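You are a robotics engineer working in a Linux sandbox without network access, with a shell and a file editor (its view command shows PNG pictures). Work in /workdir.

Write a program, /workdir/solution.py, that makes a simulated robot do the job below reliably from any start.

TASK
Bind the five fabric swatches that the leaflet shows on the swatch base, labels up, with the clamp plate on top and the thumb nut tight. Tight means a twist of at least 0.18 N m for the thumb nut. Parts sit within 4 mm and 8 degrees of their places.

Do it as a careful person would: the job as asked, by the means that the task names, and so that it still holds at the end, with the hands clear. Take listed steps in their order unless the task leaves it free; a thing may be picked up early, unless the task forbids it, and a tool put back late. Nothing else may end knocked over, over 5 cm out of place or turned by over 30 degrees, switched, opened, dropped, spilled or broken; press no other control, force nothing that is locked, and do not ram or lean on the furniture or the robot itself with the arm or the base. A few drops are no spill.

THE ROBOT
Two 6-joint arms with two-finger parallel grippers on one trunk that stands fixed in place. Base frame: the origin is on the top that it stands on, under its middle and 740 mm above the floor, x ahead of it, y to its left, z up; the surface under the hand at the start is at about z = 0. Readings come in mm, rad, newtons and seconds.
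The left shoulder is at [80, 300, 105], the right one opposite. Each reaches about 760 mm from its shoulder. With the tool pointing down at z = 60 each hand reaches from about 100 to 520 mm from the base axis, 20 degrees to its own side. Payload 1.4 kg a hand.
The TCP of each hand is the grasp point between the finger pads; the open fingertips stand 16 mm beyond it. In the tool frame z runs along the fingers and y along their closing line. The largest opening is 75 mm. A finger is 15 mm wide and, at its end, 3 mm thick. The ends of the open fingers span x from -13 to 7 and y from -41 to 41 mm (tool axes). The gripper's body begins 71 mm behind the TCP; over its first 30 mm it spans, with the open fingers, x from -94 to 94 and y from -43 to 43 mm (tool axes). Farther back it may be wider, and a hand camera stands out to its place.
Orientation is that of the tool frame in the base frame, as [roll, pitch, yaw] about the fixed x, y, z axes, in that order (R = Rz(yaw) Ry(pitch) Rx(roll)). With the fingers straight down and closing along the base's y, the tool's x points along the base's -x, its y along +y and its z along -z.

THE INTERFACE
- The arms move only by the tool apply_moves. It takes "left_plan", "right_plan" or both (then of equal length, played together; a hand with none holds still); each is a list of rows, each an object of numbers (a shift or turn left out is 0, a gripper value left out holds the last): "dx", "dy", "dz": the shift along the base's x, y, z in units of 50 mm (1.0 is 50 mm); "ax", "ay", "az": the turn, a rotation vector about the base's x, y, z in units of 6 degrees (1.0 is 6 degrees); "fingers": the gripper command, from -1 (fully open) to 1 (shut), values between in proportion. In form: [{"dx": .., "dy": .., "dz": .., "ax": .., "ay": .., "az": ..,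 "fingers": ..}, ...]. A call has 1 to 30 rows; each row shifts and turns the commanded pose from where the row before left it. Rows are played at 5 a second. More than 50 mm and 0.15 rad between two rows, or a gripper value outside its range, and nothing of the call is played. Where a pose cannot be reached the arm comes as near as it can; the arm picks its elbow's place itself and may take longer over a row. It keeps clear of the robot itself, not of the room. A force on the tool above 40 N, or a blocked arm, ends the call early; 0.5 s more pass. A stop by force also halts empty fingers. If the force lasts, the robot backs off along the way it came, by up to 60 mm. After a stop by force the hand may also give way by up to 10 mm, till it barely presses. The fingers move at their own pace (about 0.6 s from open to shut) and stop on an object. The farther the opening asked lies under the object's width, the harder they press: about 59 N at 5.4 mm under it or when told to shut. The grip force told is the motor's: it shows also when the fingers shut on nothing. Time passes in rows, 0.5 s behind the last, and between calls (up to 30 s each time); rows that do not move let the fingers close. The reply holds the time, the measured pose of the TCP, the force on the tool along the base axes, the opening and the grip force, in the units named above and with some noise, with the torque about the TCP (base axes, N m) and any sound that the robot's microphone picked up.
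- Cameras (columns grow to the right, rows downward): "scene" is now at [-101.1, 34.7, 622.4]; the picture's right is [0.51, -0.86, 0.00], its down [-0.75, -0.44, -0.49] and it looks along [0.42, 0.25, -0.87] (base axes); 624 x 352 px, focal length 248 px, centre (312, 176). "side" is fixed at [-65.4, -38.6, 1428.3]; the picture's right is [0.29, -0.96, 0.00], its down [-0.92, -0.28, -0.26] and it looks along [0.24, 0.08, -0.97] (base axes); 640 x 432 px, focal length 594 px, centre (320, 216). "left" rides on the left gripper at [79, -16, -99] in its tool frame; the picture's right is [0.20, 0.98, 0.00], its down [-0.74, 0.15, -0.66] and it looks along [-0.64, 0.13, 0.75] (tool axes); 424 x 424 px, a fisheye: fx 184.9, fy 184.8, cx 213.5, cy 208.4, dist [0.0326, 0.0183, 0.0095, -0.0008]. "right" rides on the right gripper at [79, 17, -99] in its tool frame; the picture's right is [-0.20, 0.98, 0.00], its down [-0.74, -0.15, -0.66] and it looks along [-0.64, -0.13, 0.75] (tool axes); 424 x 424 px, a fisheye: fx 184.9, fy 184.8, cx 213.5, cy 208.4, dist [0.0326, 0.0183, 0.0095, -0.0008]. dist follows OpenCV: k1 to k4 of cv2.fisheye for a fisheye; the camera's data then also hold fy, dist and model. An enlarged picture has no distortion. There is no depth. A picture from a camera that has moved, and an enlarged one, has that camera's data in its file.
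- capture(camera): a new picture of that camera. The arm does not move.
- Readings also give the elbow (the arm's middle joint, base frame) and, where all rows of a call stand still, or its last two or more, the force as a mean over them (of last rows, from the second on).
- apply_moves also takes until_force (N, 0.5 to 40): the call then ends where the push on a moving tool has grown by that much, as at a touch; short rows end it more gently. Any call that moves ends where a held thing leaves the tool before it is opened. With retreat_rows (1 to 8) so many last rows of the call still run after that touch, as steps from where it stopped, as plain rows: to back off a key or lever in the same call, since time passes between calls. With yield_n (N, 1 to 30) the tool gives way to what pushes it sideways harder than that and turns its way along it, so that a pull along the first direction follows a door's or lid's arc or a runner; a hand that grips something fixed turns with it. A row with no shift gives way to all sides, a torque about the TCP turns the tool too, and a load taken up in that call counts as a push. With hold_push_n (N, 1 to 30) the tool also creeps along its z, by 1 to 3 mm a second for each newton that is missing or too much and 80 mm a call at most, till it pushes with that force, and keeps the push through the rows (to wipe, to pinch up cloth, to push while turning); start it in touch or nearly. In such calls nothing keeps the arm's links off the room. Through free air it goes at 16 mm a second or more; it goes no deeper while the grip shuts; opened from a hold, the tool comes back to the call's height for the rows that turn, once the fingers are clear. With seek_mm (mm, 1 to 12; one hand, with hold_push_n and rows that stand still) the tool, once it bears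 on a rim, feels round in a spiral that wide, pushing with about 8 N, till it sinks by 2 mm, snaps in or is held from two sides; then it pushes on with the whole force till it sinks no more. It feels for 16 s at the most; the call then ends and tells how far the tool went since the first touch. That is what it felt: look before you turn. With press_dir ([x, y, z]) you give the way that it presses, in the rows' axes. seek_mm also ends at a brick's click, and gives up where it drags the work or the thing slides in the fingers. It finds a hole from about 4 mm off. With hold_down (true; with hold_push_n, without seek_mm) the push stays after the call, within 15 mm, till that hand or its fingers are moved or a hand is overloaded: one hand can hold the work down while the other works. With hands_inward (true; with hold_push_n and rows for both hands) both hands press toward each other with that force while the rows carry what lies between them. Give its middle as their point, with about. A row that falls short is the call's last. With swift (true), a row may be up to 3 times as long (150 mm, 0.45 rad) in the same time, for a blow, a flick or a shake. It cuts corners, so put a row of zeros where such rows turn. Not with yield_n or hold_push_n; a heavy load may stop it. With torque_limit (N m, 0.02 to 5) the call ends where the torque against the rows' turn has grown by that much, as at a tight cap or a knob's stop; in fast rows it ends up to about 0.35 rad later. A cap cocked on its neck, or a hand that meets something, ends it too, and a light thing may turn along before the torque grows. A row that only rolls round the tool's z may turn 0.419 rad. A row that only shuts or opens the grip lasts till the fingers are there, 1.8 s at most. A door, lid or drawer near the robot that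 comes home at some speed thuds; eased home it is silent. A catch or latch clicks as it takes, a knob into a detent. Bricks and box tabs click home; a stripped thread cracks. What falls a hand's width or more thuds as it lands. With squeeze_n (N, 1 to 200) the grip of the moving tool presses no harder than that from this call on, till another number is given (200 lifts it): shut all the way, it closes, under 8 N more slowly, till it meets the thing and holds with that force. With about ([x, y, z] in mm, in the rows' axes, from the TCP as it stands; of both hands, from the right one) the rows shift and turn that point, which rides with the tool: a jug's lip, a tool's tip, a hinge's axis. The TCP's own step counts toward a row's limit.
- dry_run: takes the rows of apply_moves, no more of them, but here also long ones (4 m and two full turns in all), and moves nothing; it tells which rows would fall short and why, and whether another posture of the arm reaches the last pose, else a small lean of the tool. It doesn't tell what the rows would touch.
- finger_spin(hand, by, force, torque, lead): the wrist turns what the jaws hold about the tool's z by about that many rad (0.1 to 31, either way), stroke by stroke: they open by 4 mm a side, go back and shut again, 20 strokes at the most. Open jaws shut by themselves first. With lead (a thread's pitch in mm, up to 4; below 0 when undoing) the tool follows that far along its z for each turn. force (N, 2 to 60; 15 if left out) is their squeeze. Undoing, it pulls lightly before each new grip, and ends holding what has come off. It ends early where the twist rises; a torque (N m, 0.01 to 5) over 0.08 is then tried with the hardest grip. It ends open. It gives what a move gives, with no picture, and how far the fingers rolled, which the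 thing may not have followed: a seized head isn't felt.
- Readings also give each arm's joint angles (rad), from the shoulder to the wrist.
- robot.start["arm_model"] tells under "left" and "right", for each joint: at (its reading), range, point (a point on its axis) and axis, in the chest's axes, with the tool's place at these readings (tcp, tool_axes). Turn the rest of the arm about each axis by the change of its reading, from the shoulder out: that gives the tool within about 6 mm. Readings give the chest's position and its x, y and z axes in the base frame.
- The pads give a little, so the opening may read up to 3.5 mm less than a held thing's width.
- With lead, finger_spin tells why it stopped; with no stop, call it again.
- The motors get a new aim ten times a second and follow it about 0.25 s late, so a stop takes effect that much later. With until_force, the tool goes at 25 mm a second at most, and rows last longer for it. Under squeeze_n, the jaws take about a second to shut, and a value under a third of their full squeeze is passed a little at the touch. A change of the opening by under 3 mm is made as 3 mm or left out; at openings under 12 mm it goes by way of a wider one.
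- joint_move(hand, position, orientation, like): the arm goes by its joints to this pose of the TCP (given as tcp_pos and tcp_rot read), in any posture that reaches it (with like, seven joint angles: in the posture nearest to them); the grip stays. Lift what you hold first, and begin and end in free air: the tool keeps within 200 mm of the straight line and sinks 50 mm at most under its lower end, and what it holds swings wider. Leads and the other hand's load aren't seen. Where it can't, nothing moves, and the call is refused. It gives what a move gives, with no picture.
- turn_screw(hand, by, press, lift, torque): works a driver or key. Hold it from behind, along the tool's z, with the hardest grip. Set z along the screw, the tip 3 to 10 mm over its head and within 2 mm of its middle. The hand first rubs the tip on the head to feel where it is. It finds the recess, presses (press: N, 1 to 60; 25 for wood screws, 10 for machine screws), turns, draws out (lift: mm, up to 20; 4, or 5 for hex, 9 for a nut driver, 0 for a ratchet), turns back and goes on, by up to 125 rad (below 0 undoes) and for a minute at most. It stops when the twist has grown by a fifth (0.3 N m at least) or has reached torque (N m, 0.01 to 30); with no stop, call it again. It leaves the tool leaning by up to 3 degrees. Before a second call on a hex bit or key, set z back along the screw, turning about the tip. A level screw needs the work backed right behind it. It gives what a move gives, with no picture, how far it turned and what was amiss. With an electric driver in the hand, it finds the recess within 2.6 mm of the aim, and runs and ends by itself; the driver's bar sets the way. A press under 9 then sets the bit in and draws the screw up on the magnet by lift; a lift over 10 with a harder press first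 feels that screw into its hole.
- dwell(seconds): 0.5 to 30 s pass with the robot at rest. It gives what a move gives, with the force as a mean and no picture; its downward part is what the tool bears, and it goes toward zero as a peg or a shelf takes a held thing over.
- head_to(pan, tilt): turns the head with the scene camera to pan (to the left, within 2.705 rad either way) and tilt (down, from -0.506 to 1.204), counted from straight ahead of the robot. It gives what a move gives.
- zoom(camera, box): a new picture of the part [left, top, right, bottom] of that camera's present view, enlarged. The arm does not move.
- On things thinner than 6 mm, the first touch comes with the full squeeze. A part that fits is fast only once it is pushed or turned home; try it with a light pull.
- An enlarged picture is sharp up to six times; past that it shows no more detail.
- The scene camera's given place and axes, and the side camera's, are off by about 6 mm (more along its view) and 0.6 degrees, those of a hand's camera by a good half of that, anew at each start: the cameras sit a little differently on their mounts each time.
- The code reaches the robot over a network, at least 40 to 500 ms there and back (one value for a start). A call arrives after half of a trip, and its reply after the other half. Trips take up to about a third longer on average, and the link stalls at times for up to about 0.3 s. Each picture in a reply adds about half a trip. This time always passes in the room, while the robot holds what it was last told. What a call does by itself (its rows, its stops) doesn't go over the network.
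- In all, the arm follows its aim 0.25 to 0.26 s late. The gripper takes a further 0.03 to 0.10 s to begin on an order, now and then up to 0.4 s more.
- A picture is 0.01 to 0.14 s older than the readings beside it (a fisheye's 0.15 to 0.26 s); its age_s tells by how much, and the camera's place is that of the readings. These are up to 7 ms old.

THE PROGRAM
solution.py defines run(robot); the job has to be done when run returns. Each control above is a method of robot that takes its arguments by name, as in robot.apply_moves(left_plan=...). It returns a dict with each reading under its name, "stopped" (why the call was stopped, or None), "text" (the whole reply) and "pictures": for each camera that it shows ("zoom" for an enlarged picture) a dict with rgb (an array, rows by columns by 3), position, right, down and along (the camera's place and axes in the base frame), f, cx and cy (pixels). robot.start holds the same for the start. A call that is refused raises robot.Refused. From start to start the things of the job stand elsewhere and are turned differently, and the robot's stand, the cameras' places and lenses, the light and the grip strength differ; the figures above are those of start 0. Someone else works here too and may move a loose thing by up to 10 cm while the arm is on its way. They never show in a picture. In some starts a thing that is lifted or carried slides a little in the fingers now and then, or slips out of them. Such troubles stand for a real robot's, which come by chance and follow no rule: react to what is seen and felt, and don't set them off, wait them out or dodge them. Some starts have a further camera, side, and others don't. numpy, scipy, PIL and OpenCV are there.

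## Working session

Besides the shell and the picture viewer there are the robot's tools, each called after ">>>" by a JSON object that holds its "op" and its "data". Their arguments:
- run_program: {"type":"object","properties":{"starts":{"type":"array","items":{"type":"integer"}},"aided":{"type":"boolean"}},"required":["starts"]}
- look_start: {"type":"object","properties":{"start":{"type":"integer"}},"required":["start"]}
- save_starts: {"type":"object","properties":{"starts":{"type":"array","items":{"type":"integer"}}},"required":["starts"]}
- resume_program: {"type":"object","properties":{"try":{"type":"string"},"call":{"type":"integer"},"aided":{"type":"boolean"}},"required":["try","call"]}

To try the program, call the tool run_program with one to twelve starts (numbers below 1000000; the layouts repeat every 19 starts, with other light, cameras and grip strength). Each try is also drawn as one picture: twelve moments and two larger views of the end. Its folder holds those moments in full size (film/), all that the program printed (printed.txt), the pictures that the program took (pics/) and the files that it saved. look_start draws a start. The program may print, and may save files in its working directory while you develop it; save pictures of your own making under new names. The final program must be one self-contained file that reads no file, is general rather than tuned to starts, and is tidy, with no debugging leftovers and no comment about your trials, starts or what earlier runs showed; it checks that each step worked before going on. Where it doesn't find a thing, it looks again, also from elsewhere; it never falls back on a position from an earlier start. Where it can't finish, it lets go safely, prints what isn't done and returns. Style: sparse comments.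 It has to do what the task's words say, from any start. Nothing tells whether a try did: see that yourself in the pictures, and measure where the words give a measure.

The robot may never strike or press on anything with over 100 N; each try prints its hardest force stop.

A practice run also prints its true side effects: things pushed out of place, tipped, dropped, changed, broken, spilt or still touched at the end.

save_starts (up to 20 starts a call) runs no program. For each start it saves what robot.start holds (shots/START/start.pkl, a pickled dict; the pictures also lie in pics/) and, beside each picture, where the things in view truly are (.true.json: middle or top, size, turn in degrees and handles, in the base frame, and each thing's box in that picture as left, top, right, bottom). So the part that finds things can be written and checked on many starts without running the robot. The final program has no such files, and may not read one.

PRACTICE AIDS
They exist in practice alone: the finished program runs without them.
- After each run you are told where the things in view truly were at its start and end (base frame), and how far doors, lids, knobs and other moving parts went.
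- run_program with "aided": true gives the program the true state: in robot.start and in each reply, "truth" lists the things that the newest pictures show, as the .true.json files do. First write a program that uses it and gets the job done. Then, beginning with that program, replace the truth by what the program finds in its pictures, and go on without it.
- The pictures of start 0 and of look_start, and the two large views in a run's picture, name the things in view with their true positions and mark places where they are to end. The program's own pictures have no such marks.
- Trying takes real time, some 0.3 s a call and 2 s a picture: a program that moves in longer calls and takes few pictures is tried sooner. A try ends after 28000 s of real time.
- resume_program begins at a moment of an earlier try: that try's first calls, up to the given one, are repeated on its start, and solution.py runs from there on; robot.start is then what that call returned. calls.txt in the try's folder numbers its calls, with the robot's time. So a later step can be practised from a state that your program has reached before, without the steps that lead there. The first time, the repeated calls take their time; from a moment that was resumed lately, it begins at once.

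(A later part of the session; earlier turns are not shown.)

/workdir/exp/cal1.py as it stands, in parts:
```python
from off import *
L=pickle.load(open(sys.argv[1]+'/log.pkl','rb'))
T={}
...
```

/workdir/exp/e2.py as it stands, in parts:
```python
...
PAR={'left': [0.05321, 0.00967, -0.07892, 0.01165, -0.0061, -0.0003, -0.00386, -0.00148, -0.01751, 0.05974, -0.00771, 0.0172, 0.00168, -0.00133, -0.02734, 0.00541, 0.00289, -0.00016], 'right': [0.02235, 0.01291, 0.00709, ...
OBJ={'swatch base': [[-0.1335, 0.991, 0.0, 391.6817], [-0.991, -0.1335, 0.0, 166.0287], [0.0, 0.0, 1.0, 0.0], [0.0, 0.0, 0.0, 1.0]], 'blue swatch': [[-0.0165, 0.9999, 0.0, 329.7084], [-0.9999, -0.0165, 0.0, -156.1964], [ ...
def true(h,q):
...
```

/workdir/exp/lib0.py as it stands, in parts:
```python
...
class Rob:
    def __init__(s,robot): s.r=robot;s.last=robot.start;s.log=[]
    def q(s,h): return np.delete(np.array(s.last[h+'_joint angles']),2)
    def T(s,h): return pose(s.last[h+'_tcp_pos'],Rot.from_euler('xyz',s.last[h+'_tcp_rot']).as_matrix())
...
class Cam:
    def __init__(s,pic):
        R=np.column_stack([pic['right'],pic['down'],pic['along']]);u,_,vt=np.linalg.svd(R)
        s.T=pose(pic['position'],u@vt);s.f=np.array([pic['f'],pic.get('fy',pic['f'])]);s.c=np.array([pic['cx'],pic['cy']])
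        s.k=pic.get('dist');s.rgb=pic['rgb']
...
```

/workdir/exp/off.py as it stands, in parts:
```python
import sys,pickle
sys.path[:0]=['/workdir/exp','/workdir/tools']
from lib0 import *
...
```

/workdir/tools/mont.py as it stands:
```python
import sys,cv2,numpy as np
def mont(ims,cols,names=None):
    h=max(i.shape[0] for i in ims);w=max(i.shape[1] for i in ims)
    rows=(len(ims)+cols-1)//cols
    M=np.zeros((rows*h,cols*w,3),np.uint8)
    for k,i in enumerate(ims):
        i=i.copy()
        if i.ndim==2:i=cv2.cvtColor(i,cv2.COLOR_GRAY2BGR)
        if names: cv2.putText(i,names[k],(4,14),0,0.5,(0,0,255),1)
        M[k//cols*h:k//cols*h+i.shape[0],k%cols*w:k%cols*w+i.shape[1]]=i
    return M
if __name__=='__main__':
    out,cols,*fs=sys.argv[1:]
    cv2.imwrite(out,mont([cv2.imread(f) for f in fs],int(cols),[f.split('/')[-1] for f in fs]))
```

```bash
cd /workdir; cat > src/a_geometry.py <<'E'
"""Binds five swatches on the swatch base, lays the clamp plate on top and tightens the thumb nut.

Lengths are in mm. Every part has its frame on its underside, at the hole for the threaded post,
with x toward the label, so that all frames line up in the finished stack.
"""
import itertools
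import math

import cv2
import numpy as np
from scipy.spatial import ConvexHull
from scipy.spatial.transform import Rotation

SIDE = {"left": 1, "right": -1}
DEG = math.pi / 180


class Failed(Exception):
    """A step did not work."""


# ---------------------------------------------------------------- geometry

def rot(v):
    angle = math.sqrt(v[0] * v[0] + v[1] * v[1] + v[2] * v[2])
    if angle < 1e-12:
        return np.eye(3)
    k = np.array([[0, -v[2], v[1]], [v[2], 0, -v[0]], [-v[1], v[0], 0]]) / angle
    return np.eye(3) + math.sin(angle) * k + (1 - math.cos(angle)) * k @ k


def rotvec(R):
    return Rotation.from_matrix(R[:3, :3]).as_rotvec()


def pose(p=(0, 0, 0), R=None):
    T = np.eye(4)
    T[:3, 3] = p
    if R is not None:
        T[:3, :3] = R
    return T


def flat(x, y, yaw, z=0.0):
    return pose((x, y, z), rot((0, 0, yaw)))


def twist(v):
    return pose(v[:3], rot(v[3:6]))


def inv(T):
    return pose(-T[:3, :3].T @ T[:3, 3], T[:3, :3].T)


def apply(T, points):
    return np.asarray(points, float) @ T[:3, :3].T + T[:3, 3]


def shifted(T, d):
    return pose(T[:3, 3] + d, T[:3, :3])


def between(A, B, t):
    return pose(A[:3, 3] + t * (B[:3, 3] - A[:3, 3]), rot(t * rotvec(B[:3, :3] @ A[:3, :3].T)) @ A[:3, :3])


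def heading(T):
    return math.atan2(T[1, 0], T[0, 0])


def slope(T):
    return math.acos(min(1.0, abs(T[2, 2])))


def wrap(angle):
    return (angle + math.pi) % (2 * math.pi) - math.pi


def norm(v):
    return np.linalg.norm(v, axis=-1)


def hull(points):
    """A convex solid as the rows (normal, offset) of its faces."""
    return np.unique(ConvexHull(np.array(points, float)).equations.round(6), axis=0)


def corners(lo, hi):
    return np.array(list(itertools.product(*zip(lo, hi))), float)


def box(lo, hi):
    return hull(corners(lo, hi))


def prism(x, y, radius, z0, z1):
    turn = np.arange(8) * math.pi / 4
    return hull([(x + 1.08 * radius * math.cos(a), y + 1.08 * radius * math.sin(a), z) for a in turn for z in (z0, z1)])


def placed(solid, T):
    return solid @ inv(T)


def distance(solid, points):
    return (points @ solid[:, :3].T + solid[:, 3]).max(-1)


def hidden(solids, eye, points, margin=0.0):
    """Which of the points have a solid between them and the eye."""
    out = np.zeros(len(points), bool)
    rays = points - eye
    for solid in solids:
        start = solid[:, :3] @ eye + solid[:, 3] - margin
        rate = rays @ solid[:, :3].T
        t = -start / np.where(abs(rate) < 1e-9, 1e-9, rate)
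        enter = np.where(rate < 0, t, 0).max(1)
        leave = np.where(rate >= 0, t, 1 - (1.5 * margin + 0.5) / norm(rays)[:, None]).min(1)
        out |= enter < leave
    return out


# ---------------------------------------------------------------- the arm

DOWN = np.diag([-1.0, 1.0, -1.0])
Q_MIN = np.array([-2.583, -1.536, 0.035, -1.536, 0.035, -2.059])
Q_MAX = np.array([3.019, 2.059, 3.054, 1.536, 3.107, 2.059])
Q_ZERO = np.array([0, 0, 1, 1, 1, 0]) * math.pi / 2
LINKS = [(0, 0, 0), (20, 0, 0), (0, 0, 264), (245, 0, 60), (0, 0, -74), (0, 0, 0)]
JOINT_AXES = (2, 1, 1, 1, 0, 2)
TOOL = pose((-44, 0, -166.3), DOWN)
TIP = 16.0
OPEN = 75.0


def shoulder(hand):
    return np.array([60.0, 300.0 * SIDE[hand], 105.0])


def frames(hand, q):
    """The six link frames and the tool frame, for one set of joint angles or many."""
    s = SIDE[hand]
    angles = (np.asarray(q) - Q_ZERO) * (-s, 1, 1, 1, s, s)
    T, out = pose(shoulder(hand)), []
    for k, (link, axis) in enumerate(zip(LINKS, JOINT_AXES)):
        step = np.tile(pose(link), angles.shape[:-1] + (1, 1))
        i, j = (axis + 1) % 3, (axis + 2) % 3
        step[..., i, i] = step[..., j, j] = np.cos(angles[..., k])
        step[..., j, i] = np.sin(angles[..., k])
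        step[..., i, j] = -step[..., j, i]
        T = T @ step
        out.append(T)
    return out + [T @ TOOL]


def forward(hand, q):
    return frames(hand, q)[-1]


def inverse(hand, T):
    """Joint angles for a tool pose, whatever the joints' limits; None beyond the arm's length."""
    s, R = SIDE[hand], T[:3, :3] @ DOWN
    wrist = T[:3, 3] - R @ TOOL[:3, 3] - shoulder(hand)
    azimuth = math.atan2(wrist[1], wrist[0])
    M = rot((0, 0, -azimuth)) @ R
    pitch, lean, roll = math.atan2(M[0, 2], M[2, 2]), -math.asin(max(-1, min(1, M[1, 2]))), math.atan2(M[1, 0], M[1, 1])
    x, z = math.hypot(wrist[0], wrist[1]) - 20 + 74 * math.sin(pitch), wrist[2] + 74 * math.cos(pitch)
    a, b, d = 264, math.hypot(245, 60), math.hypot(x, z)
    if not a - b + 1 < d < a + b - 0.01:
        return None
    q1 = math.atan2(x, z) - math.acos((a * a + d * d - b * b) / (2 * a * d))
    q2 = math.pi - math.acos((a * a + b * b - d * d) / (2 * a * b)) + math.atan2(60, 245)
    return np.array([-s * azimuth, q1, q2, pitch + math.pi - q1 - q2, math.pi / 2 + s * lean, s * roll])


def slack(q):
    """How far the joints are from their ends and the elbow from being stretched."""
    if q is None:
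        return -1.0
    return min((q - Q_MIN).min(), (Q_MAX - q).min(), (q[2] - 0.55) / 3)


def hand_pose(p, yaw, tilt=0.0):
    """Fingers down, the camera behind them as seen along yaw; tilt swings the fingers forward."""
    return pose(p, rot((0, 0, yaw)) @ rot((0, -tilt, 0)) @ DOWN)


def lens(hand):
    s = SIDE[hand]
    axes = [[0.2029 * s, -0.7385, -0.643], [0.9792, 0.1531 * s, 0.1331 * s], [0.0, -0.6567, 0.7542]]
    return pose((79.1, -16.75 * s, -98.7), Rotation.from_matrix(axes).as_matrix())


LENS = {hand: lens(hand) for hand in SIDE}
FINGER_CUTS = [(17, -5, 4, 3.5), (2, -14, 7, 6), (-60, -58, 14, 34), (-78, -58, 14, 34)]
FINGERS = {s: [hull([(x, s * y, z) for z, x0, x1, thick in pair for x in (x0, x1) for y in (-0.5, thick)])
               for pair in zip(FINGER_CUTS, FINGER_CUTS[1:])] for s in (1, -1)}
PALM = [box((-96, -62, -104), (0, 62, -66)), box((-82, -38, -210), (-6, 38, -100))]
CAMERA_STALK = hull(np.vstack([corners((62, -38, -132), (100, 38, -84)), corners((-20, -15, -150), (0, 15, -115))]))
LINK_SOLIDS = [box((-42, -48, -50), (58, 48, 38)), box((-42, -50, -30), (42, 50, 305)),
               box((-42, -45, -25), (280, 45, 100)), box((-38, -42, -110), (75, 42, 35))]
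FOOT_PLATES = [box((22, 300 * s - 102, 0), (98, 300 * s + 102, 5)) for s in (1, -1)]
PEDESTALS = [prism(60, 300 * s, 42, 0, 62) for s in (1, -1)]
MAST = [prism(0, 0, 56, 0, 32), hull(np.vstack([corners((-36, -36, 0), (36, 36, 0)), corners((-130, -36, 560), (-10, 36, 560))]))]
E
cat > src/b_things.py <<'E'


# ---------------------------------------------------------------- the things

ORDER = ["blue", "green", "orange", "brown", "cream", "plate"]
THICK = 10.0
BASE_TOP = 16.0
POSTS = [(0.0, 87.0), (30.0, 74.0)]
POST_RADIUS = 3.0
NUT_HEIGHT = 14.0


def line(a, b, step):
    a, b = np.array(a, float), np.array(b, float)
    n = max(2, int(norm(b - a) / step))
    return a + np.outer((np.arange(n) + 0.5) / n, b - a), np.tile((b - a) / norm(b - a), (n, 1))


def ring(x, z, radius, step):
    n = int(np.clip(2 * math.pi * radius / step, 8, 40))
    a = np.arange(n) * 2 * math.pi / n
    return (np.column_stack([x + radius * np.cos(a), radius * np.sin(a), np.full(n, z)]),
            np.column_stack([np.sin(a), -np.cos(a), np.zeros(n)]))


def flanks(x, radius, z0, z1, eye, step):
    toward = math.atan2(eye[1], eye[0] - x)
    spread = math.acos(min(1.0, radius / math.hypot(eye[0] - x, eye[1])))
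    ends = [(x + radius * math.cos(a), radius * math.sin(a)) for a in (toward + spread, toward - spread)]
    return [line((*ends[0], z1), (*ends[0], z0), step), line((*ends[1], z0), (*ends[1], z1), step)]


class Block:
    """A flat box. Its edges() are the lines that a camera at eye sees, as points and directions."""
    periods = 2

    def __init__(self, x0, x1, half, height, colour):
        self.lo, self.hi = np.array([x0, -half, 0.0]), np.array([x1, half, height])
        self.colour = colour
        self.middle = (self.lo + self.hi) / 2
        self.solids = [box(self.lo, self.hi)]

    def outline(self):
        (x0, y0, _), (x1, y1, _) = self.lo, self.hi
        return np.array([(x0, y0), (x0, y1), (x1, y1), (x1, y0)])

    def edges(self, eye, pixel):
        out, top, step = [], self.hi[2], max(2.5, 7 * pixel)
        points = self.outline()
        for a, b in zip(points, np.roll(points, -1, 0)):
            along = (b - a) / norm(b - a)
            a, b = a + 2 * along, b - 2 * along
            facing = (eye[:2] - a) @ (-along[1], along[0])
            side = top * facing / norm(eye - (*(a + b) / 2, top)) / pixel
            if side > 0:
                out.append(line((*a, 0), (*b, 0), step))
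            if side <= 0 or side > 6:
                out.append(line((*a, top), (*b, top), step))
        return out


class Swatch(Block):
    periods = 1

    def __init__(self, length, colour):
        super().__init__(-20, length - 20, 28, THICK, colour)
        self.label = self.hi[0] - 12

    def edges(self, eye, pixel):
        out, step = super().edges(eye, pixel), max(2.0, 5 * pixel)
        if pixel < 1.6:
            out += [ring(x, THICK + 0.2, 7, step) for x, _ in POSTS]
            a, b = self.label - 6.5, self.label + 6.5
            out += [line((a, -14, THICK), (a, 14, THICK), step), line((b, 14, THICK), (b, -14, THICK), step)]
        return out


class Plate(Block):
    def __init__(self, colour):
        super().__init__(-20, 50, 28, THICK, colour)

    def edges(self, eye, pixel):
        holes = [ring(x, THICK, 3.65, max(1.5, 5 * pixel)) for x, _ in POSTS]
        return super().edges(eye, pixel) + (holes if pixel < 0.9 else [])


class Base(Block):
    periods = 1

    def __init__(self, colour):
        super().__init__(-40, 215, 47, BASE_TOP, colour)
        self.solids += [prism(x, 0, POST_RADIUS, BASE_TOP, top) for x, top in POSTS]

    def edges(self, eye, pixel):
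        out = super().edges(eye, pixel)
        if pixel < 1.4:
            for x, top in POSTS:
                out += flanks(x, POST_RADIUS, BASE_TOP + 6, top - 3, eye, max(3.0, 5 * pixel))
        return out


class Nut(Block):
    periods = 0

    def __init__(self, colour):
        super().__init__(-13, 13, 13, NUT_HEIGHT, colour)
        self.solids = [prism(0, 0, 12.2, 0, NUT_HEIGHT)]

    def edges(self, eye, pixel):
        step = max(1.5, 4 * pixel)
        points, ways = ring(0, 0, 12.7, step)
        facing = (points[:, :2] * (eye[:2] - points[:, :2])).sum(1) > 0
        points[:, 2] = np.where(facing, 0.3, NUT_HEIGHT - 0.6)
        out = [(points[k], ways[k]) for k in (facing, ~facing) if k.any()]
        if facing.sum() > len(facing) / 3:
            out += flanks(0, 12.8, 2, NUT_HEIGHT - 2, eye, step)
        return out + ([ring(0, NUT_HEIGHT, 3.25, step)] if pixel < 0.9 else [])


THINGS = {
    "base": Base((0, 0, 0)),
    "blue": Swatch(210, (0, 0, 0)),
    "green": Swatch(185, (0, 0, 0)),
    "orange": Swatch(160, (0, 0, 0)),
    "purple": Swatch(160, (0, 0, 0)),
    "brown": Swatch(135, (0, 0, 0)),
    "cream": Swatch(110, (0, 0, 0)),
    "grey": Swatch(110, (0, 0, 0)),
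    "plate": Plate((0, 0, 0)),
    "nut": Nut((0, 0, 0)),
    "pink book": Block(-105, 105, 74, 18, (0, 0, 0)),
    "brown book": Block(-105, 105, 74, 18, (0, 0, 0)),
}
E
cat > src/c_world.py <<'E'


# ---------------------------------------------------------------- pictures

class View:
    """A picture with its lens, the camera's pose as read, and the arms' state at the time."""

    def __init__(self, camera, picture, q, width):
        self.camera, self.q, self.width = camera, dict(q), dict(width)
        axes = np.column_stack([picture["right"], picture["down"], picture["along"]])
        self.read = pose(picture["position"], Rotation.from_matrix(axes).as_matrix())
        if camera in SIDE:
            exact = inverse(camera, self.read @ inv(LENS[camera]))
            if exact is not None:
                self.q[camera] = exact
        self.focal = np.array([picture["f"], picture.get("fy", picture["f"])])
        self.centre = np.array([picture["cx"], picture["cy"]]) - 0.5
        self.fisheye = picture.get("dist") if picture.get("model") == "fisheye" else None
        self.rgb = np.asarray(picture["rgb"])
        self.size = np.array(self.rgb.shape[1::-1])
        self.smooth = cv2.GaussianBlur(self.rgb.astype(np.float32), (0, 0), 0.7)
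        self.tensor = None

    def project(self, points):
        """Pixels of points given in the camera's frame."""
        if self.fisheye is None:
            return points[..., :2] / np.maximum(points[..., 2:], 1e-3) * self.focal + self.centre
        r = norm(points[..., :2]) + 1e-9
        t = np.arctan2(r, points[..., 2])
        bent = t * np.polyval([*self.fisheye[::-1], 1], t * t)
        return points[..., :2] * (bent / r)[..., None] * self.focal + self.centre

    def shows(self, pixels, border=4):
        inside = ((pixels > border) & (pixels < self.size - 1 - border)).all(-1)
        if self.fisheye is not None:
            inside &= norm((pixels - self.centre) / self.focal) < 1.17
        return inside

    def sample(self, pixels, image=None):
        pixels = np.asarray(pixels, np.float32)
        grid = pixels.reshape(len(pixels), -1, 2)
        found = cv2.remap(self.smooth if image is None else image, grid, None, cv2.INTER_LINEAR,
                          borderMode=cv2.BORDER_REPLICATE)
        return found.reshape(pixels.shape[:-1] + (-1,))

    def edge_offsets(self, pixels, normals, reach):
        """How far along its normal the best edge lies from each pixel; nan where there is none."""
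        s = np.arange(-reach - 1.5, reach + 1.51, 0.5)
        across = pixels[:, None] + s[:, None] * normals[:, None]
        tangents = normals[:, None, ::-1] * (1, -1)
        profile = sum(self.sample(across + k * tangents) for k in (-1.5, -0.5, 0.5, 1.5)) / 4
        slopes = cv2.GaussianBlur(norm(profile[:, 2:] - profile[:, :-2]), (5, 1), 1)
        a, b, c, s = slopes[:, :-2], slopes[:, 1:-1], slopes[:, 2:], s[2:-2]
        merit = np.where((b > a) & (b >= c) & (b > 2.5), b * np.exp(-0.7 * (s / reach) ** 2), 0)
        rows, best = np.arange(len(pixels)), merit.argmax(1)
        a, b, c = a[rows, best], b[rows, best], c[rows, best]
        return np.where(merit[rows, best] > 0, s[best] + 0.25 * (a - c) / np.minimum(a - 2 * b + c, -1e-6), np.nan)

    def edge_strength(self, pixels, normals):
        """From 0 to 1, how well an edge with that normal is borne out near each pixel."""
        if self.tensor is None:
            gx, gy = (cv2.Sobel(self.smooth, cv2.CV_32F, *d, scale=1 / 8) for d in ((1, 0), (0, 1)))
            tensor = np.dstack([(gx * gx).sum(2), (gx * gy).sum(2), (gy * gy).sum(2)])
            self.tensor = cv2.GaussianBlur(tensor / (tensor[..., :1] + tensor[..., 2:] + 60), (0, 0), 2)
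        nx, ny = normals.T
        weights = np.column_stack([1.5 * nx * nx - 0.5 * ny * ny, 4 * nx * ny, 1.5 * ny * ny - 0.5 * nx * nx])
        return (self.sample(pixels, self.tensor) * weights).sum(-1) / 1.5


class Outline:
    """The points of one thing that lie on edges in one view."""

    def __init__(self, view, name, points, ways, groups):
        self.view, self.name, self.points, self.ways, self.groups = view, name, points, ways, groups

    def project(self, eye, T):
        relative = inv(eye) @ T
        pixels = self.view.project(apply(relative, self.points))
        tangents = self.view.project(apply(relative, self.points + 0.1 * self.ways)) - pixels
        return pixels, tangents[:, ::-1] * (1, -1) / (norm(tangents)[:, None] + 1e-12)

    def rates(self, eye, T):
        """How the pixels move with a shift and a turn (about the base origin) of the thing."""
        points, back = apply(T, self.points), inv(eye)
        pixels = self.view.project(apply(back, points))
        moves = [0 * points + axis for axis in np.eye(3)] + [np.cross(axis, points) for axis in np.eye(3)]
        return np.stack([(self.view.project(apply(back, points + 1e-5 * m)) - pixels) / 1e-5 for m in moves], -1)


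# ---------------------------------------------------------------- what is where

def spread(mm, degrees):
    return np.r_[np.broadcast_to(mm, 3), np.broadcast_to(degrees, 3) * DEG]


LYING = spread((4, 4, 0.02), (0.02, 0.02, 4))
PLAY = np.array([0.08, 0.08, 0.08, 0.16, 0.16, 0.2]) * DEG
EDGE_NOISE = 1.2


class World:
    """One Kalman filter for the errors of the arms and cameras and for the poses of the things.

    A thing's pose is kept relative to its holder: the table (None), a hand or the swatch base.
    """

    def __init__(self):
        priors = {"scene": spread((4, 4, 8), 0.6)}
        for hand in SIDE:
            priors[hand, "foot"] = spread(14, (0.7, 0.7, 0.2))
            priors[hand, "joints"] = np.array([0.8, 1, 1, 3, 2.5, 2]) * DEG
            priors[hand, "sag"] = np.array([0.3, 0.3, 0.3, 0.3, 0.3, 0.3]) * DEG
            priors[hand, "play"] = PLAY
            priors[hand] = spread((2.2, 2.2, 4), 0.4)
        priors.update({name: LYING for name in THINGS})
        self.index = {key: np.arange(6 * k, 6 * k + 6) for k, key in enumerate(priors)}
        self.x = np.zeros(6 * len(priors))
        self.P = np.diag(np.concatenate(list(priors.values())) ** 2)
        self.nominal, self.holder = {}, {}
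        self.q, self.width, self.seen_at = {}, {}, {}
        self.leaflet = None
        self.random = np.random.default_rng(0)
        for hand in SIDE:
            q = inverse(hand, hand_pose((380, 280 * SIDE[hand], 100), 0))
            tcp = self.tool(hand, q)[:3, 3]
            J = self.jacobian(lambda x: shifted(self.tool(hand, q, x), -tcp), self.arm_keys(hand))[:3]
            self.P -= self.P @ J.T @ np.linalg.solve(J @ self.P @ J.T + 25 * np.eye(3), J @ self.P)

    def arm_keys(self, hand):
        return [(hand, part) for part in ("foot", "joints", "sag", "play")]

    def foot(self, hand, x):
        return pose(shoulder(hand)) @ twist(x[self.index[hand, "foot"]]) @ pose(-shoulder(hand))

    def joint_errors(self, hand, q, x):
        a, b, c = q[1], q[1] + q[2] - math.pi / 2, q[1] + q[2] + q[3] - math.pi
        loads = np.array([q[0], math.sin(a), math.cos(b), 2 * math.sin(c) + math.cos(q[5]), math.sin(q[5]), q[5]])
        return x[self.index[hand, "joints"]] + x[self.index[hand, "play"]] + x[self.index[hand, "sag"]] * loads

    def tool(self, hand, q=None, x=None):
        """Where the tool truly is when the joints read q."""
        q, x = self.q[hand] if q is None else q, self.x if x is None else x
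        return self.foot(hand, x) @ forward(hand, q + self.joint_errors(hand, q, x))

    def joints(self, hand, T):
        """What the joints must read for the tool to be truly at T."""
        q = inverse(hand, inv(self.foot(hand, self.x)) @ T)
        if q is None:
            return None
        return q - self.joint_errors(hand, q - self.joint_errors(hand, q, self.x), self.x)

    def eye(self, view, x=None):
        x = self.x if x is None else x
        mount = view.read if view.camera == "scene" else self.tool(view.camera, view.q[view.camera], x) @ LENS[view.camera]
        return mount @ twist(x[self.index[view.camera]])

    def own(self, name, x=None):
        """A thing's pose relative to its holder."""
        x, middle = self.x if x is None else x, THINGS[name].middle
        return self.nominal[name] @ pose(middle) @ twist(x[self.index[name]]) @ pose(-middle)

    def pose(self, name, q=None, x=None):
        holder, q = self.holder[name], q or self.q
        if holder is None:
            return self.own(name, x)
        return (self.tool(holder, q[holder], x) if holder in SIDE else self.pose(holder, q, x)) @ self.own(name, x)

    def keys(self, name):
        holder = self.holder[name]
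        return [name] + ([] if holder is None else self.arm_keys(holder) if holder in SIDE else self.keys(holder))

    def put(self, name, T, holder=None, doubt=LYING):
        i = self.index[name]
        self.nominal[name], self.holder[name] = T, holder
        self.x[i] = self.P[i, :] = self.P[:, i] = 0
        self.P[i, i] = doubt ** 2

    def loosen(self, name, doubt):
        self.P[self.index[name], self.index[name]] += doubt ** 2

    def forget(self, name):
        self.nominal.pop(name, None)
        self.holder.pop(name, None)

    def held(self, hand):
        return next((name for name, holder in self.holder.items() if holder == hand), None)

    def jacobian(self, function, keys, x=None):
        x = self.x if x is None else x
        back, J = inv(function(x)), np.zeros((6, len(x)))
        for i in np.concatenate([self.index[key] for key in keys]):
            step = x.copy()
            step[i] += 1e-6
            D = (function(step) @ back) / 1e-6
            J[:, i] = D[0, 3], D[1, 3], D[2, 3], D[2, 1], D[0, 2], D[1, 0]
        return J

    def age(self, hand, q):
        """The joints' play is known the less the farther they have moved since the last picture."""
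        moved = abs(q - self.seen_at.get(hand, q))
        self.seen_at[hand] = q
        keep = np.exp(-(moved + moved.max()) / 0.8)
        i = self.index[hand, "play"]
        self.x[i] *= keep
        self.P[i, :] *= keep[:, None]
        self.P[:, i] *= keep
        self.P[i, i] += PLAY ** 2 * (1 - keep ** 2)

    def arm_solids(self, hand, q, width, own_eye=False):
        T = self.tool(hand, q)
        solids = [placed(solid, T @ pose((0, s * width / 2, 0))) for s in FINGERS for solid in FINGERS[s]]
        solids += [placed(solid, T) for solid in PALM + ([] if own_eye else [CAMERA_STALK])]
        links = frames(hand, q + self.joint_errors(hand, q, self.x))
        return solids + [placed(solid, self.foot(hand, self.x) @ F) for solid, F in zip(LINK_SOLIDS, links)]

    def robot_solids(self, view):
        solids = PEDESTALS + MAST
        for hand in SIDE:
            solids = solids + self.arm_solids(hand, view.q[hand], view.width[hand], hand == view.camera)
        return solids

    def outlines(self, view, names, x):
        eye, robot, out = self.eye(view, x), self.robot_solids(view), []
        poses = {name: self.pose(name, view.q, x) for name in self.holder}
        solids = {name: [placed(solid, T) for solid in THINGS[name].solids] for name, T in poses.items()}
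        for name in names:
            thing, T = THINGS[name], poses[name]
            local = apply(inv(T), eye[:3, 3])
            pixel = norm(local - np.clip(local, thing.lo, thing.hi) / 2 - thing.middle / 2) / view.focal[0]
            if pixel > 2.2:
                continue
            edges = thing.edges(local, pixel)
            points, ways = (np.vstack(part) for part in zip(*edges))
            groups = np.repeat(np.arange(len(edges)), [len(p) for p, _ in edges])
            spots = apply(T, points)
            seen = view.shows(view.project(apply(inv(eye), spots)))
            if seen.sum() < 8:
                continue
            others = [solid for other in solids if other != name for solid in solids[other]]
            seen &= ~hidden(robot + others, eye[:3, 3], spots, 0.5 + 1.5 * pixel)
            for solid in solids[name][1:]:
                seen &= ~hidden([solid], eye[:3, 3], spots, 1.0) | (distance(solid, spots) < 0.5)
            if seen.sum() >= 8:
                out.append(Outline(view, name, points[seen], ways[seen], groups[seen]))
        return out

    def linearise(self, outlines, x):
        """For each outline, how its pixels move with the state."""
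        eyes, things, out = {}, {}, []
        for o in outlines:
            view = o.view
            if view not in eyes:
                keys = [view.camera] + (self.arm_keys(view.camera) if view.camera in SIDE else [])
                eyes[view] = self.jacobian(lambda y: self.eye(view, y), keys, x)
            if o.name not in things:
                things[o.name] = self.jacobian(lambda y: self.pose(o.name, view.q, y), self.keys(o.name), x)
            out.append(o.rates(self.eye(view, x), self.pose(o.name, view.q, x)) @ (things[o.name] - eyes[view]))
        return out

    def traces(self, outlines, x):
        eyes = {view: self.eye(view, x) for view in {o.view for o in outlines}}
        return [o.project(eyes[o.view], self.pose(o.name, o.view.q, x)) for o in outlines]

    def guesses(self, outlines):
        """States to start a fit from: the present one and, if it is vague, the best of many drawn round it."""
        rates = self.linearise(outlines, self.x)
        root = np.linalg.cholesky(self.P + 1e-14 * np.eye(len(self.x)))
        if max(np.median(norm((J @ root).reshape(len(J), -1))) for J in rates) < 3:
            return [self.x]
        traces = self.traces(outlines, self.x)
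        every = max(1, sum(len(J) for J in rates) // 250)

        def merit(draws):
            total = 0
            for o, J, (pixels, normals) in zip(outlines, rates, traces):
                moved = pixels[::every] + np.moveaxis(J[::every] @ (root @ draws.T), 2, 0)
                total = total + o.view.edge_strength(moved, normals[::every]).sum(1)
            return total

        draws = self.random.normal(size=(1500, len(self.x))) * 1.15
        for width in (0.25, 0.12):
            best = draws[np.argsort(-merit(draws))[:12]]
            trials = best[:, None] + width * self.random.normal(size=(12, 60, len(self.x)))
            trials[:, 0] = best
            draws = trials[np.arange(12), merit(trials.reshape(720, -1)).reshape(12, 60).argmax(1)]
        return [self.x + root @ draw for draw in draws[np.argsort(-merit(draws))[:3]]] + [self.x]

    def refine(self, views, names, x):
        """Pulls the outlines onto the pictures' edges. Returns state, covariance and what each edge bore out."""
        prior = np.linalg.inv(self.P + 1e-14 * np.eye(len(x)))
        for reach in (9, 6, 4, 2.5, 2.5):
            if reach in (9, 4):
                outlines = [o for view in views for o in self.outlines(view, names, x)]
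                if not outlines:
                    return x, self.P, {}
                rates = self.linearise(outlines, x)
            traces = self.traces(outlines, x)
            offsets = np.concatenate([o.view.edge_offsets(*trace, reach) for o, trace in zip(outlines, traces)])
            J = np.vstack([np.einsum("ni,nik->nk", normals, R) for (_, normals), R in zip(traces, rates)])
            found, offsets, step = np.isfinite(offsets), np.nan_to_num(offsets), np.zeros(len(x))
            for scale in (1, 0.5, 0.3, 0.25):
                weights = found / (1 + ((offsets - J @ step) / (scale * reach)) ** 2) ** 2 / EDGE_NOISE ** 2
                information = prior + J.T @ (J * weights[:, None])
                left = offsets - J @ step
                step = np.linalg.solve(information, J.T @ (weights * offsets) + prior @ (self.x - x))
            x = x + step
        hits, tally = found & (abs(left) < 1.2), {}
        for o, part in zip(outlines, np.split(hits, np.cumsum([len(o.points) for o in outlines]))):
            tally.setdefault(o.name, []).extend(
                (part[o.groups == g].sum(), (o.groups == g).sum()) for g in np.unique(o.groups))
        return x, np.linalg.inv(information), tally

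    def fit(self, views, names, needed=()):
        """Learns from the views. Returns, for the things in view, whether they are where they were thought to be.

        Nothing is learnt unless the needed things are borne out.
        """
        names, verdict = [name for name in names if name in self.holder], {}
        for view in views:
            if view.camera in SIDE:
                self.age(view.camera, view.q[view.camera])
        outlines = [o for view in views for o in self.outlines(view, names, self.x)]
        starts = self.guesses(outlines) if outlines else []
        while starts:
            best = None
            for start in starts:
                result = self.refine(views, names, start)
                hits, total = np.sum([(0, 0)] + [edge for edges in result[2].values() for edge in edges], 0)
                if best is None or hits > best[0]:
                    best = hits, result
                if hits > 0.88 * total:
                    break
            x, P, tally = best[1]
            good = {name: borne_out(edges) for name, edges in tally.items()}
            verdict.update(good)
            if all(good.values()):
                if all(good.get(name) for name in needed):
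                    self.x, self.P = x, (P + P.T) / 2
                break
            names = [name for name in tally if good[name]]
            starts = [x] if names else []
        return verdict


def borne_out(edges):
    """Whether enough of a thing's edges, each given as (points found, points tried), were found."""
    shares = [hits / tried for hits, tried in edges if tried >= 3]
    hits, tried = np.sum(edges, 0)
    return bool(len(shares) >= 2 and hits > 0.55 * tried and np.mean(shares) > 0.62)
E
cat > exp/dev.py <<'E'
import sys,pickle,glob,time,os
sys.path[:0]=['/workdir/tools']
from mont import mont
_src=''.join(open(f).read() for f in sorted(glob.glob('/workdir/src/[a-y]_*.py')))
open('/workdir/tmp/built.py','w').write(_src)
exec(compile(_src,'/workdir/tmp/built.py','exec'))
np.set_printoptions(precision=2,suppress=True,linewidth=170)
NAMES={'swatch base':'base','clamp plate':'plate','thumb nut':'nut','pink catalogue':'pink book','brown catalogue':'brown book'}
def short(n): return NAMES.get(n,n.split()[0])
def truth_pose(t):
    th=THINGS[short(t['name'])];T=flat(t['centre'][0],t['centre'][1],math.radians(t['yaw']-90))
    return T@pose(-th.middle*(1,1,0))
def rundir(s): return glob.glob(f'/workdir/runs/00[78]_start{s}')[0]
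def mkview(l):
    r=l['read'];return View(l['cam'],l['pic'],{h:np.delete(np.array(r[h+'_joint angles']),2) for h in SIDE},{h:r[h+'_width'] for h in SIDE})
def load(s):
    L=pickle.load(open((rundir(s) if isinstance(s,int) else s)+'/log.pkl','rb'))
    for l in L: l['view']=mkview(l)
    return L
def draw(W,view,names=None,k=1.5,solids=False):
    im=cv2.resize(view.rgb[:,:,::-1],None,fx=k,fy=k,interpolation=cv2.INTER_CUBIC);eye=W.eye(view)
    if solids:
        u,v=np.meshgrid(np.arange(0,im.shape[1],2),np.arange(0,im.shape[0],2));d=(np.dstack([u,v]).reshape(-1,2)/k-view.centre)/view.focal
        if view.fisheye is None: D=np.c_[d,np.ones(len(d))]
        else:
            r=norm(d)+1e-9;t=r.copy()
            for _ in range(8): t=r/np.polyval([*view.fisheye[::-1],1],t*t)
            D=np.c_[d/r[:,None]*np.sin(t)[:,None],np.cos(t)]
        m=hidden(W.robot_solids(view)+FOOT_PLATES,eye[:3,3],apply(eye,D*2000)).reshape(u.shape).astype(np.uint8)
        cs,_=cv2.findContours(m,cv2.RETR_LIST,cv2.CHAIN_APPROX_NONE);cv2.drawContours(im,[c*2 for c in cs],-1,(255,255,0),1)
    os_=W.outlines(view,names or list(W.holder),W.x)
    for o,(px,n) in zip(os_,W.traces(os_,W.x)):
        e=view.edge_offsets(px,n,2.5)
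        for p,ee in zip(px,e): cv2.circle(im,tuple(((p+.5)*k-.5).round().astype(int)),1,(0,255,0) if abs(ee)<1.2 else (0,0,255),-1)
    return im
E
cat > exp/t1.py <<'E'
from dev import *
def run(s,show=False):
    L=load(s);W=World();W.q=L[0]['view'].q;ims=[];out=[]
    T={t['name']:t for l in L[::-1] for t in l['truth']};T0={t['name']:t for t in L[0]['start']['truth']}
    for l in L: T.update({t['name']:t for t in l['truth']})
    for n,t in T.items():
        if n!='leaflet': W.put(short(n),truth_pose(t),None,spread((.4,.4,.02),(.02,.02,.3)))
    t0=time.time();tiles=[l['view'] for l in L if l['tag']=='tile']
    v=W.fit(tiles,THINGS);out.append('scene %d %s'%(len(v),[n for n in v if not v[n]]))
    if show: ims+=[draw(W,tiles[i],k=1,solids=True) for i in (0,1,3,4)]
    for l in L:
        if l['cam']!='scene':
            v=W.fit([l['view']],THINGS);out.append('%s%s %d%s'%(l['cam'][0],l['tag'],len(v),[n for n in v if not v[n]] or ''))
            l['eye']=W.eye(l['view'])
            if show and l['tag'] in('v0','v1','tips1'): ims.append(draw(W,l['view'],solids=True))
    print(s,'%.1fs'%(time.time()-t0),'; '.join(out))
    if show: cv2.imwrite('/workdir/tmp/a.png',mont(ims[4:],3));cv2.imwrite('/workdir/tmp/b.png',mont(ims[:4],2))
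    return W,L
if __name__=='__main__':
    for s in map(int,sys.argv[1:]): run(s,True)
E
cd exp; OMP_NUM_THREADS=1 python3 t1.py 19 20 28
```

```text
19 5.5s scene 4 ['orange']; lv0 6; ltips0 3; rv0 4['plate']; rtips0 1; lv1 7['nut']; ltips1 3['base', 'brown']; rv1 5; rtips1 2; lv2 4['base']; rv2 3; lv3 5; rv3 2; lv4 2; rv4 0
20 5.6s scene 5 []; lv0 6; ltips0 3['base']; rv0 6; rtips0 2; lv1 6; ltips1 2['base']; rv1 6['base', 'brown']; rtips1 3; lv2 3; rv2 5; lv3 6; rv3 2; lv4 3; rv4 1
28 5.2s scene 5 ['purple']; lv0 4; ltips0 3['orange']; rv0 4; rtips0 4; lv1 5; ltips1 2; rv1 6; rtips1 1; lv2 5['cream']; rv2 5['green']; lv3 2; rv3 4; lv4 1; rv4 3['nut']
```

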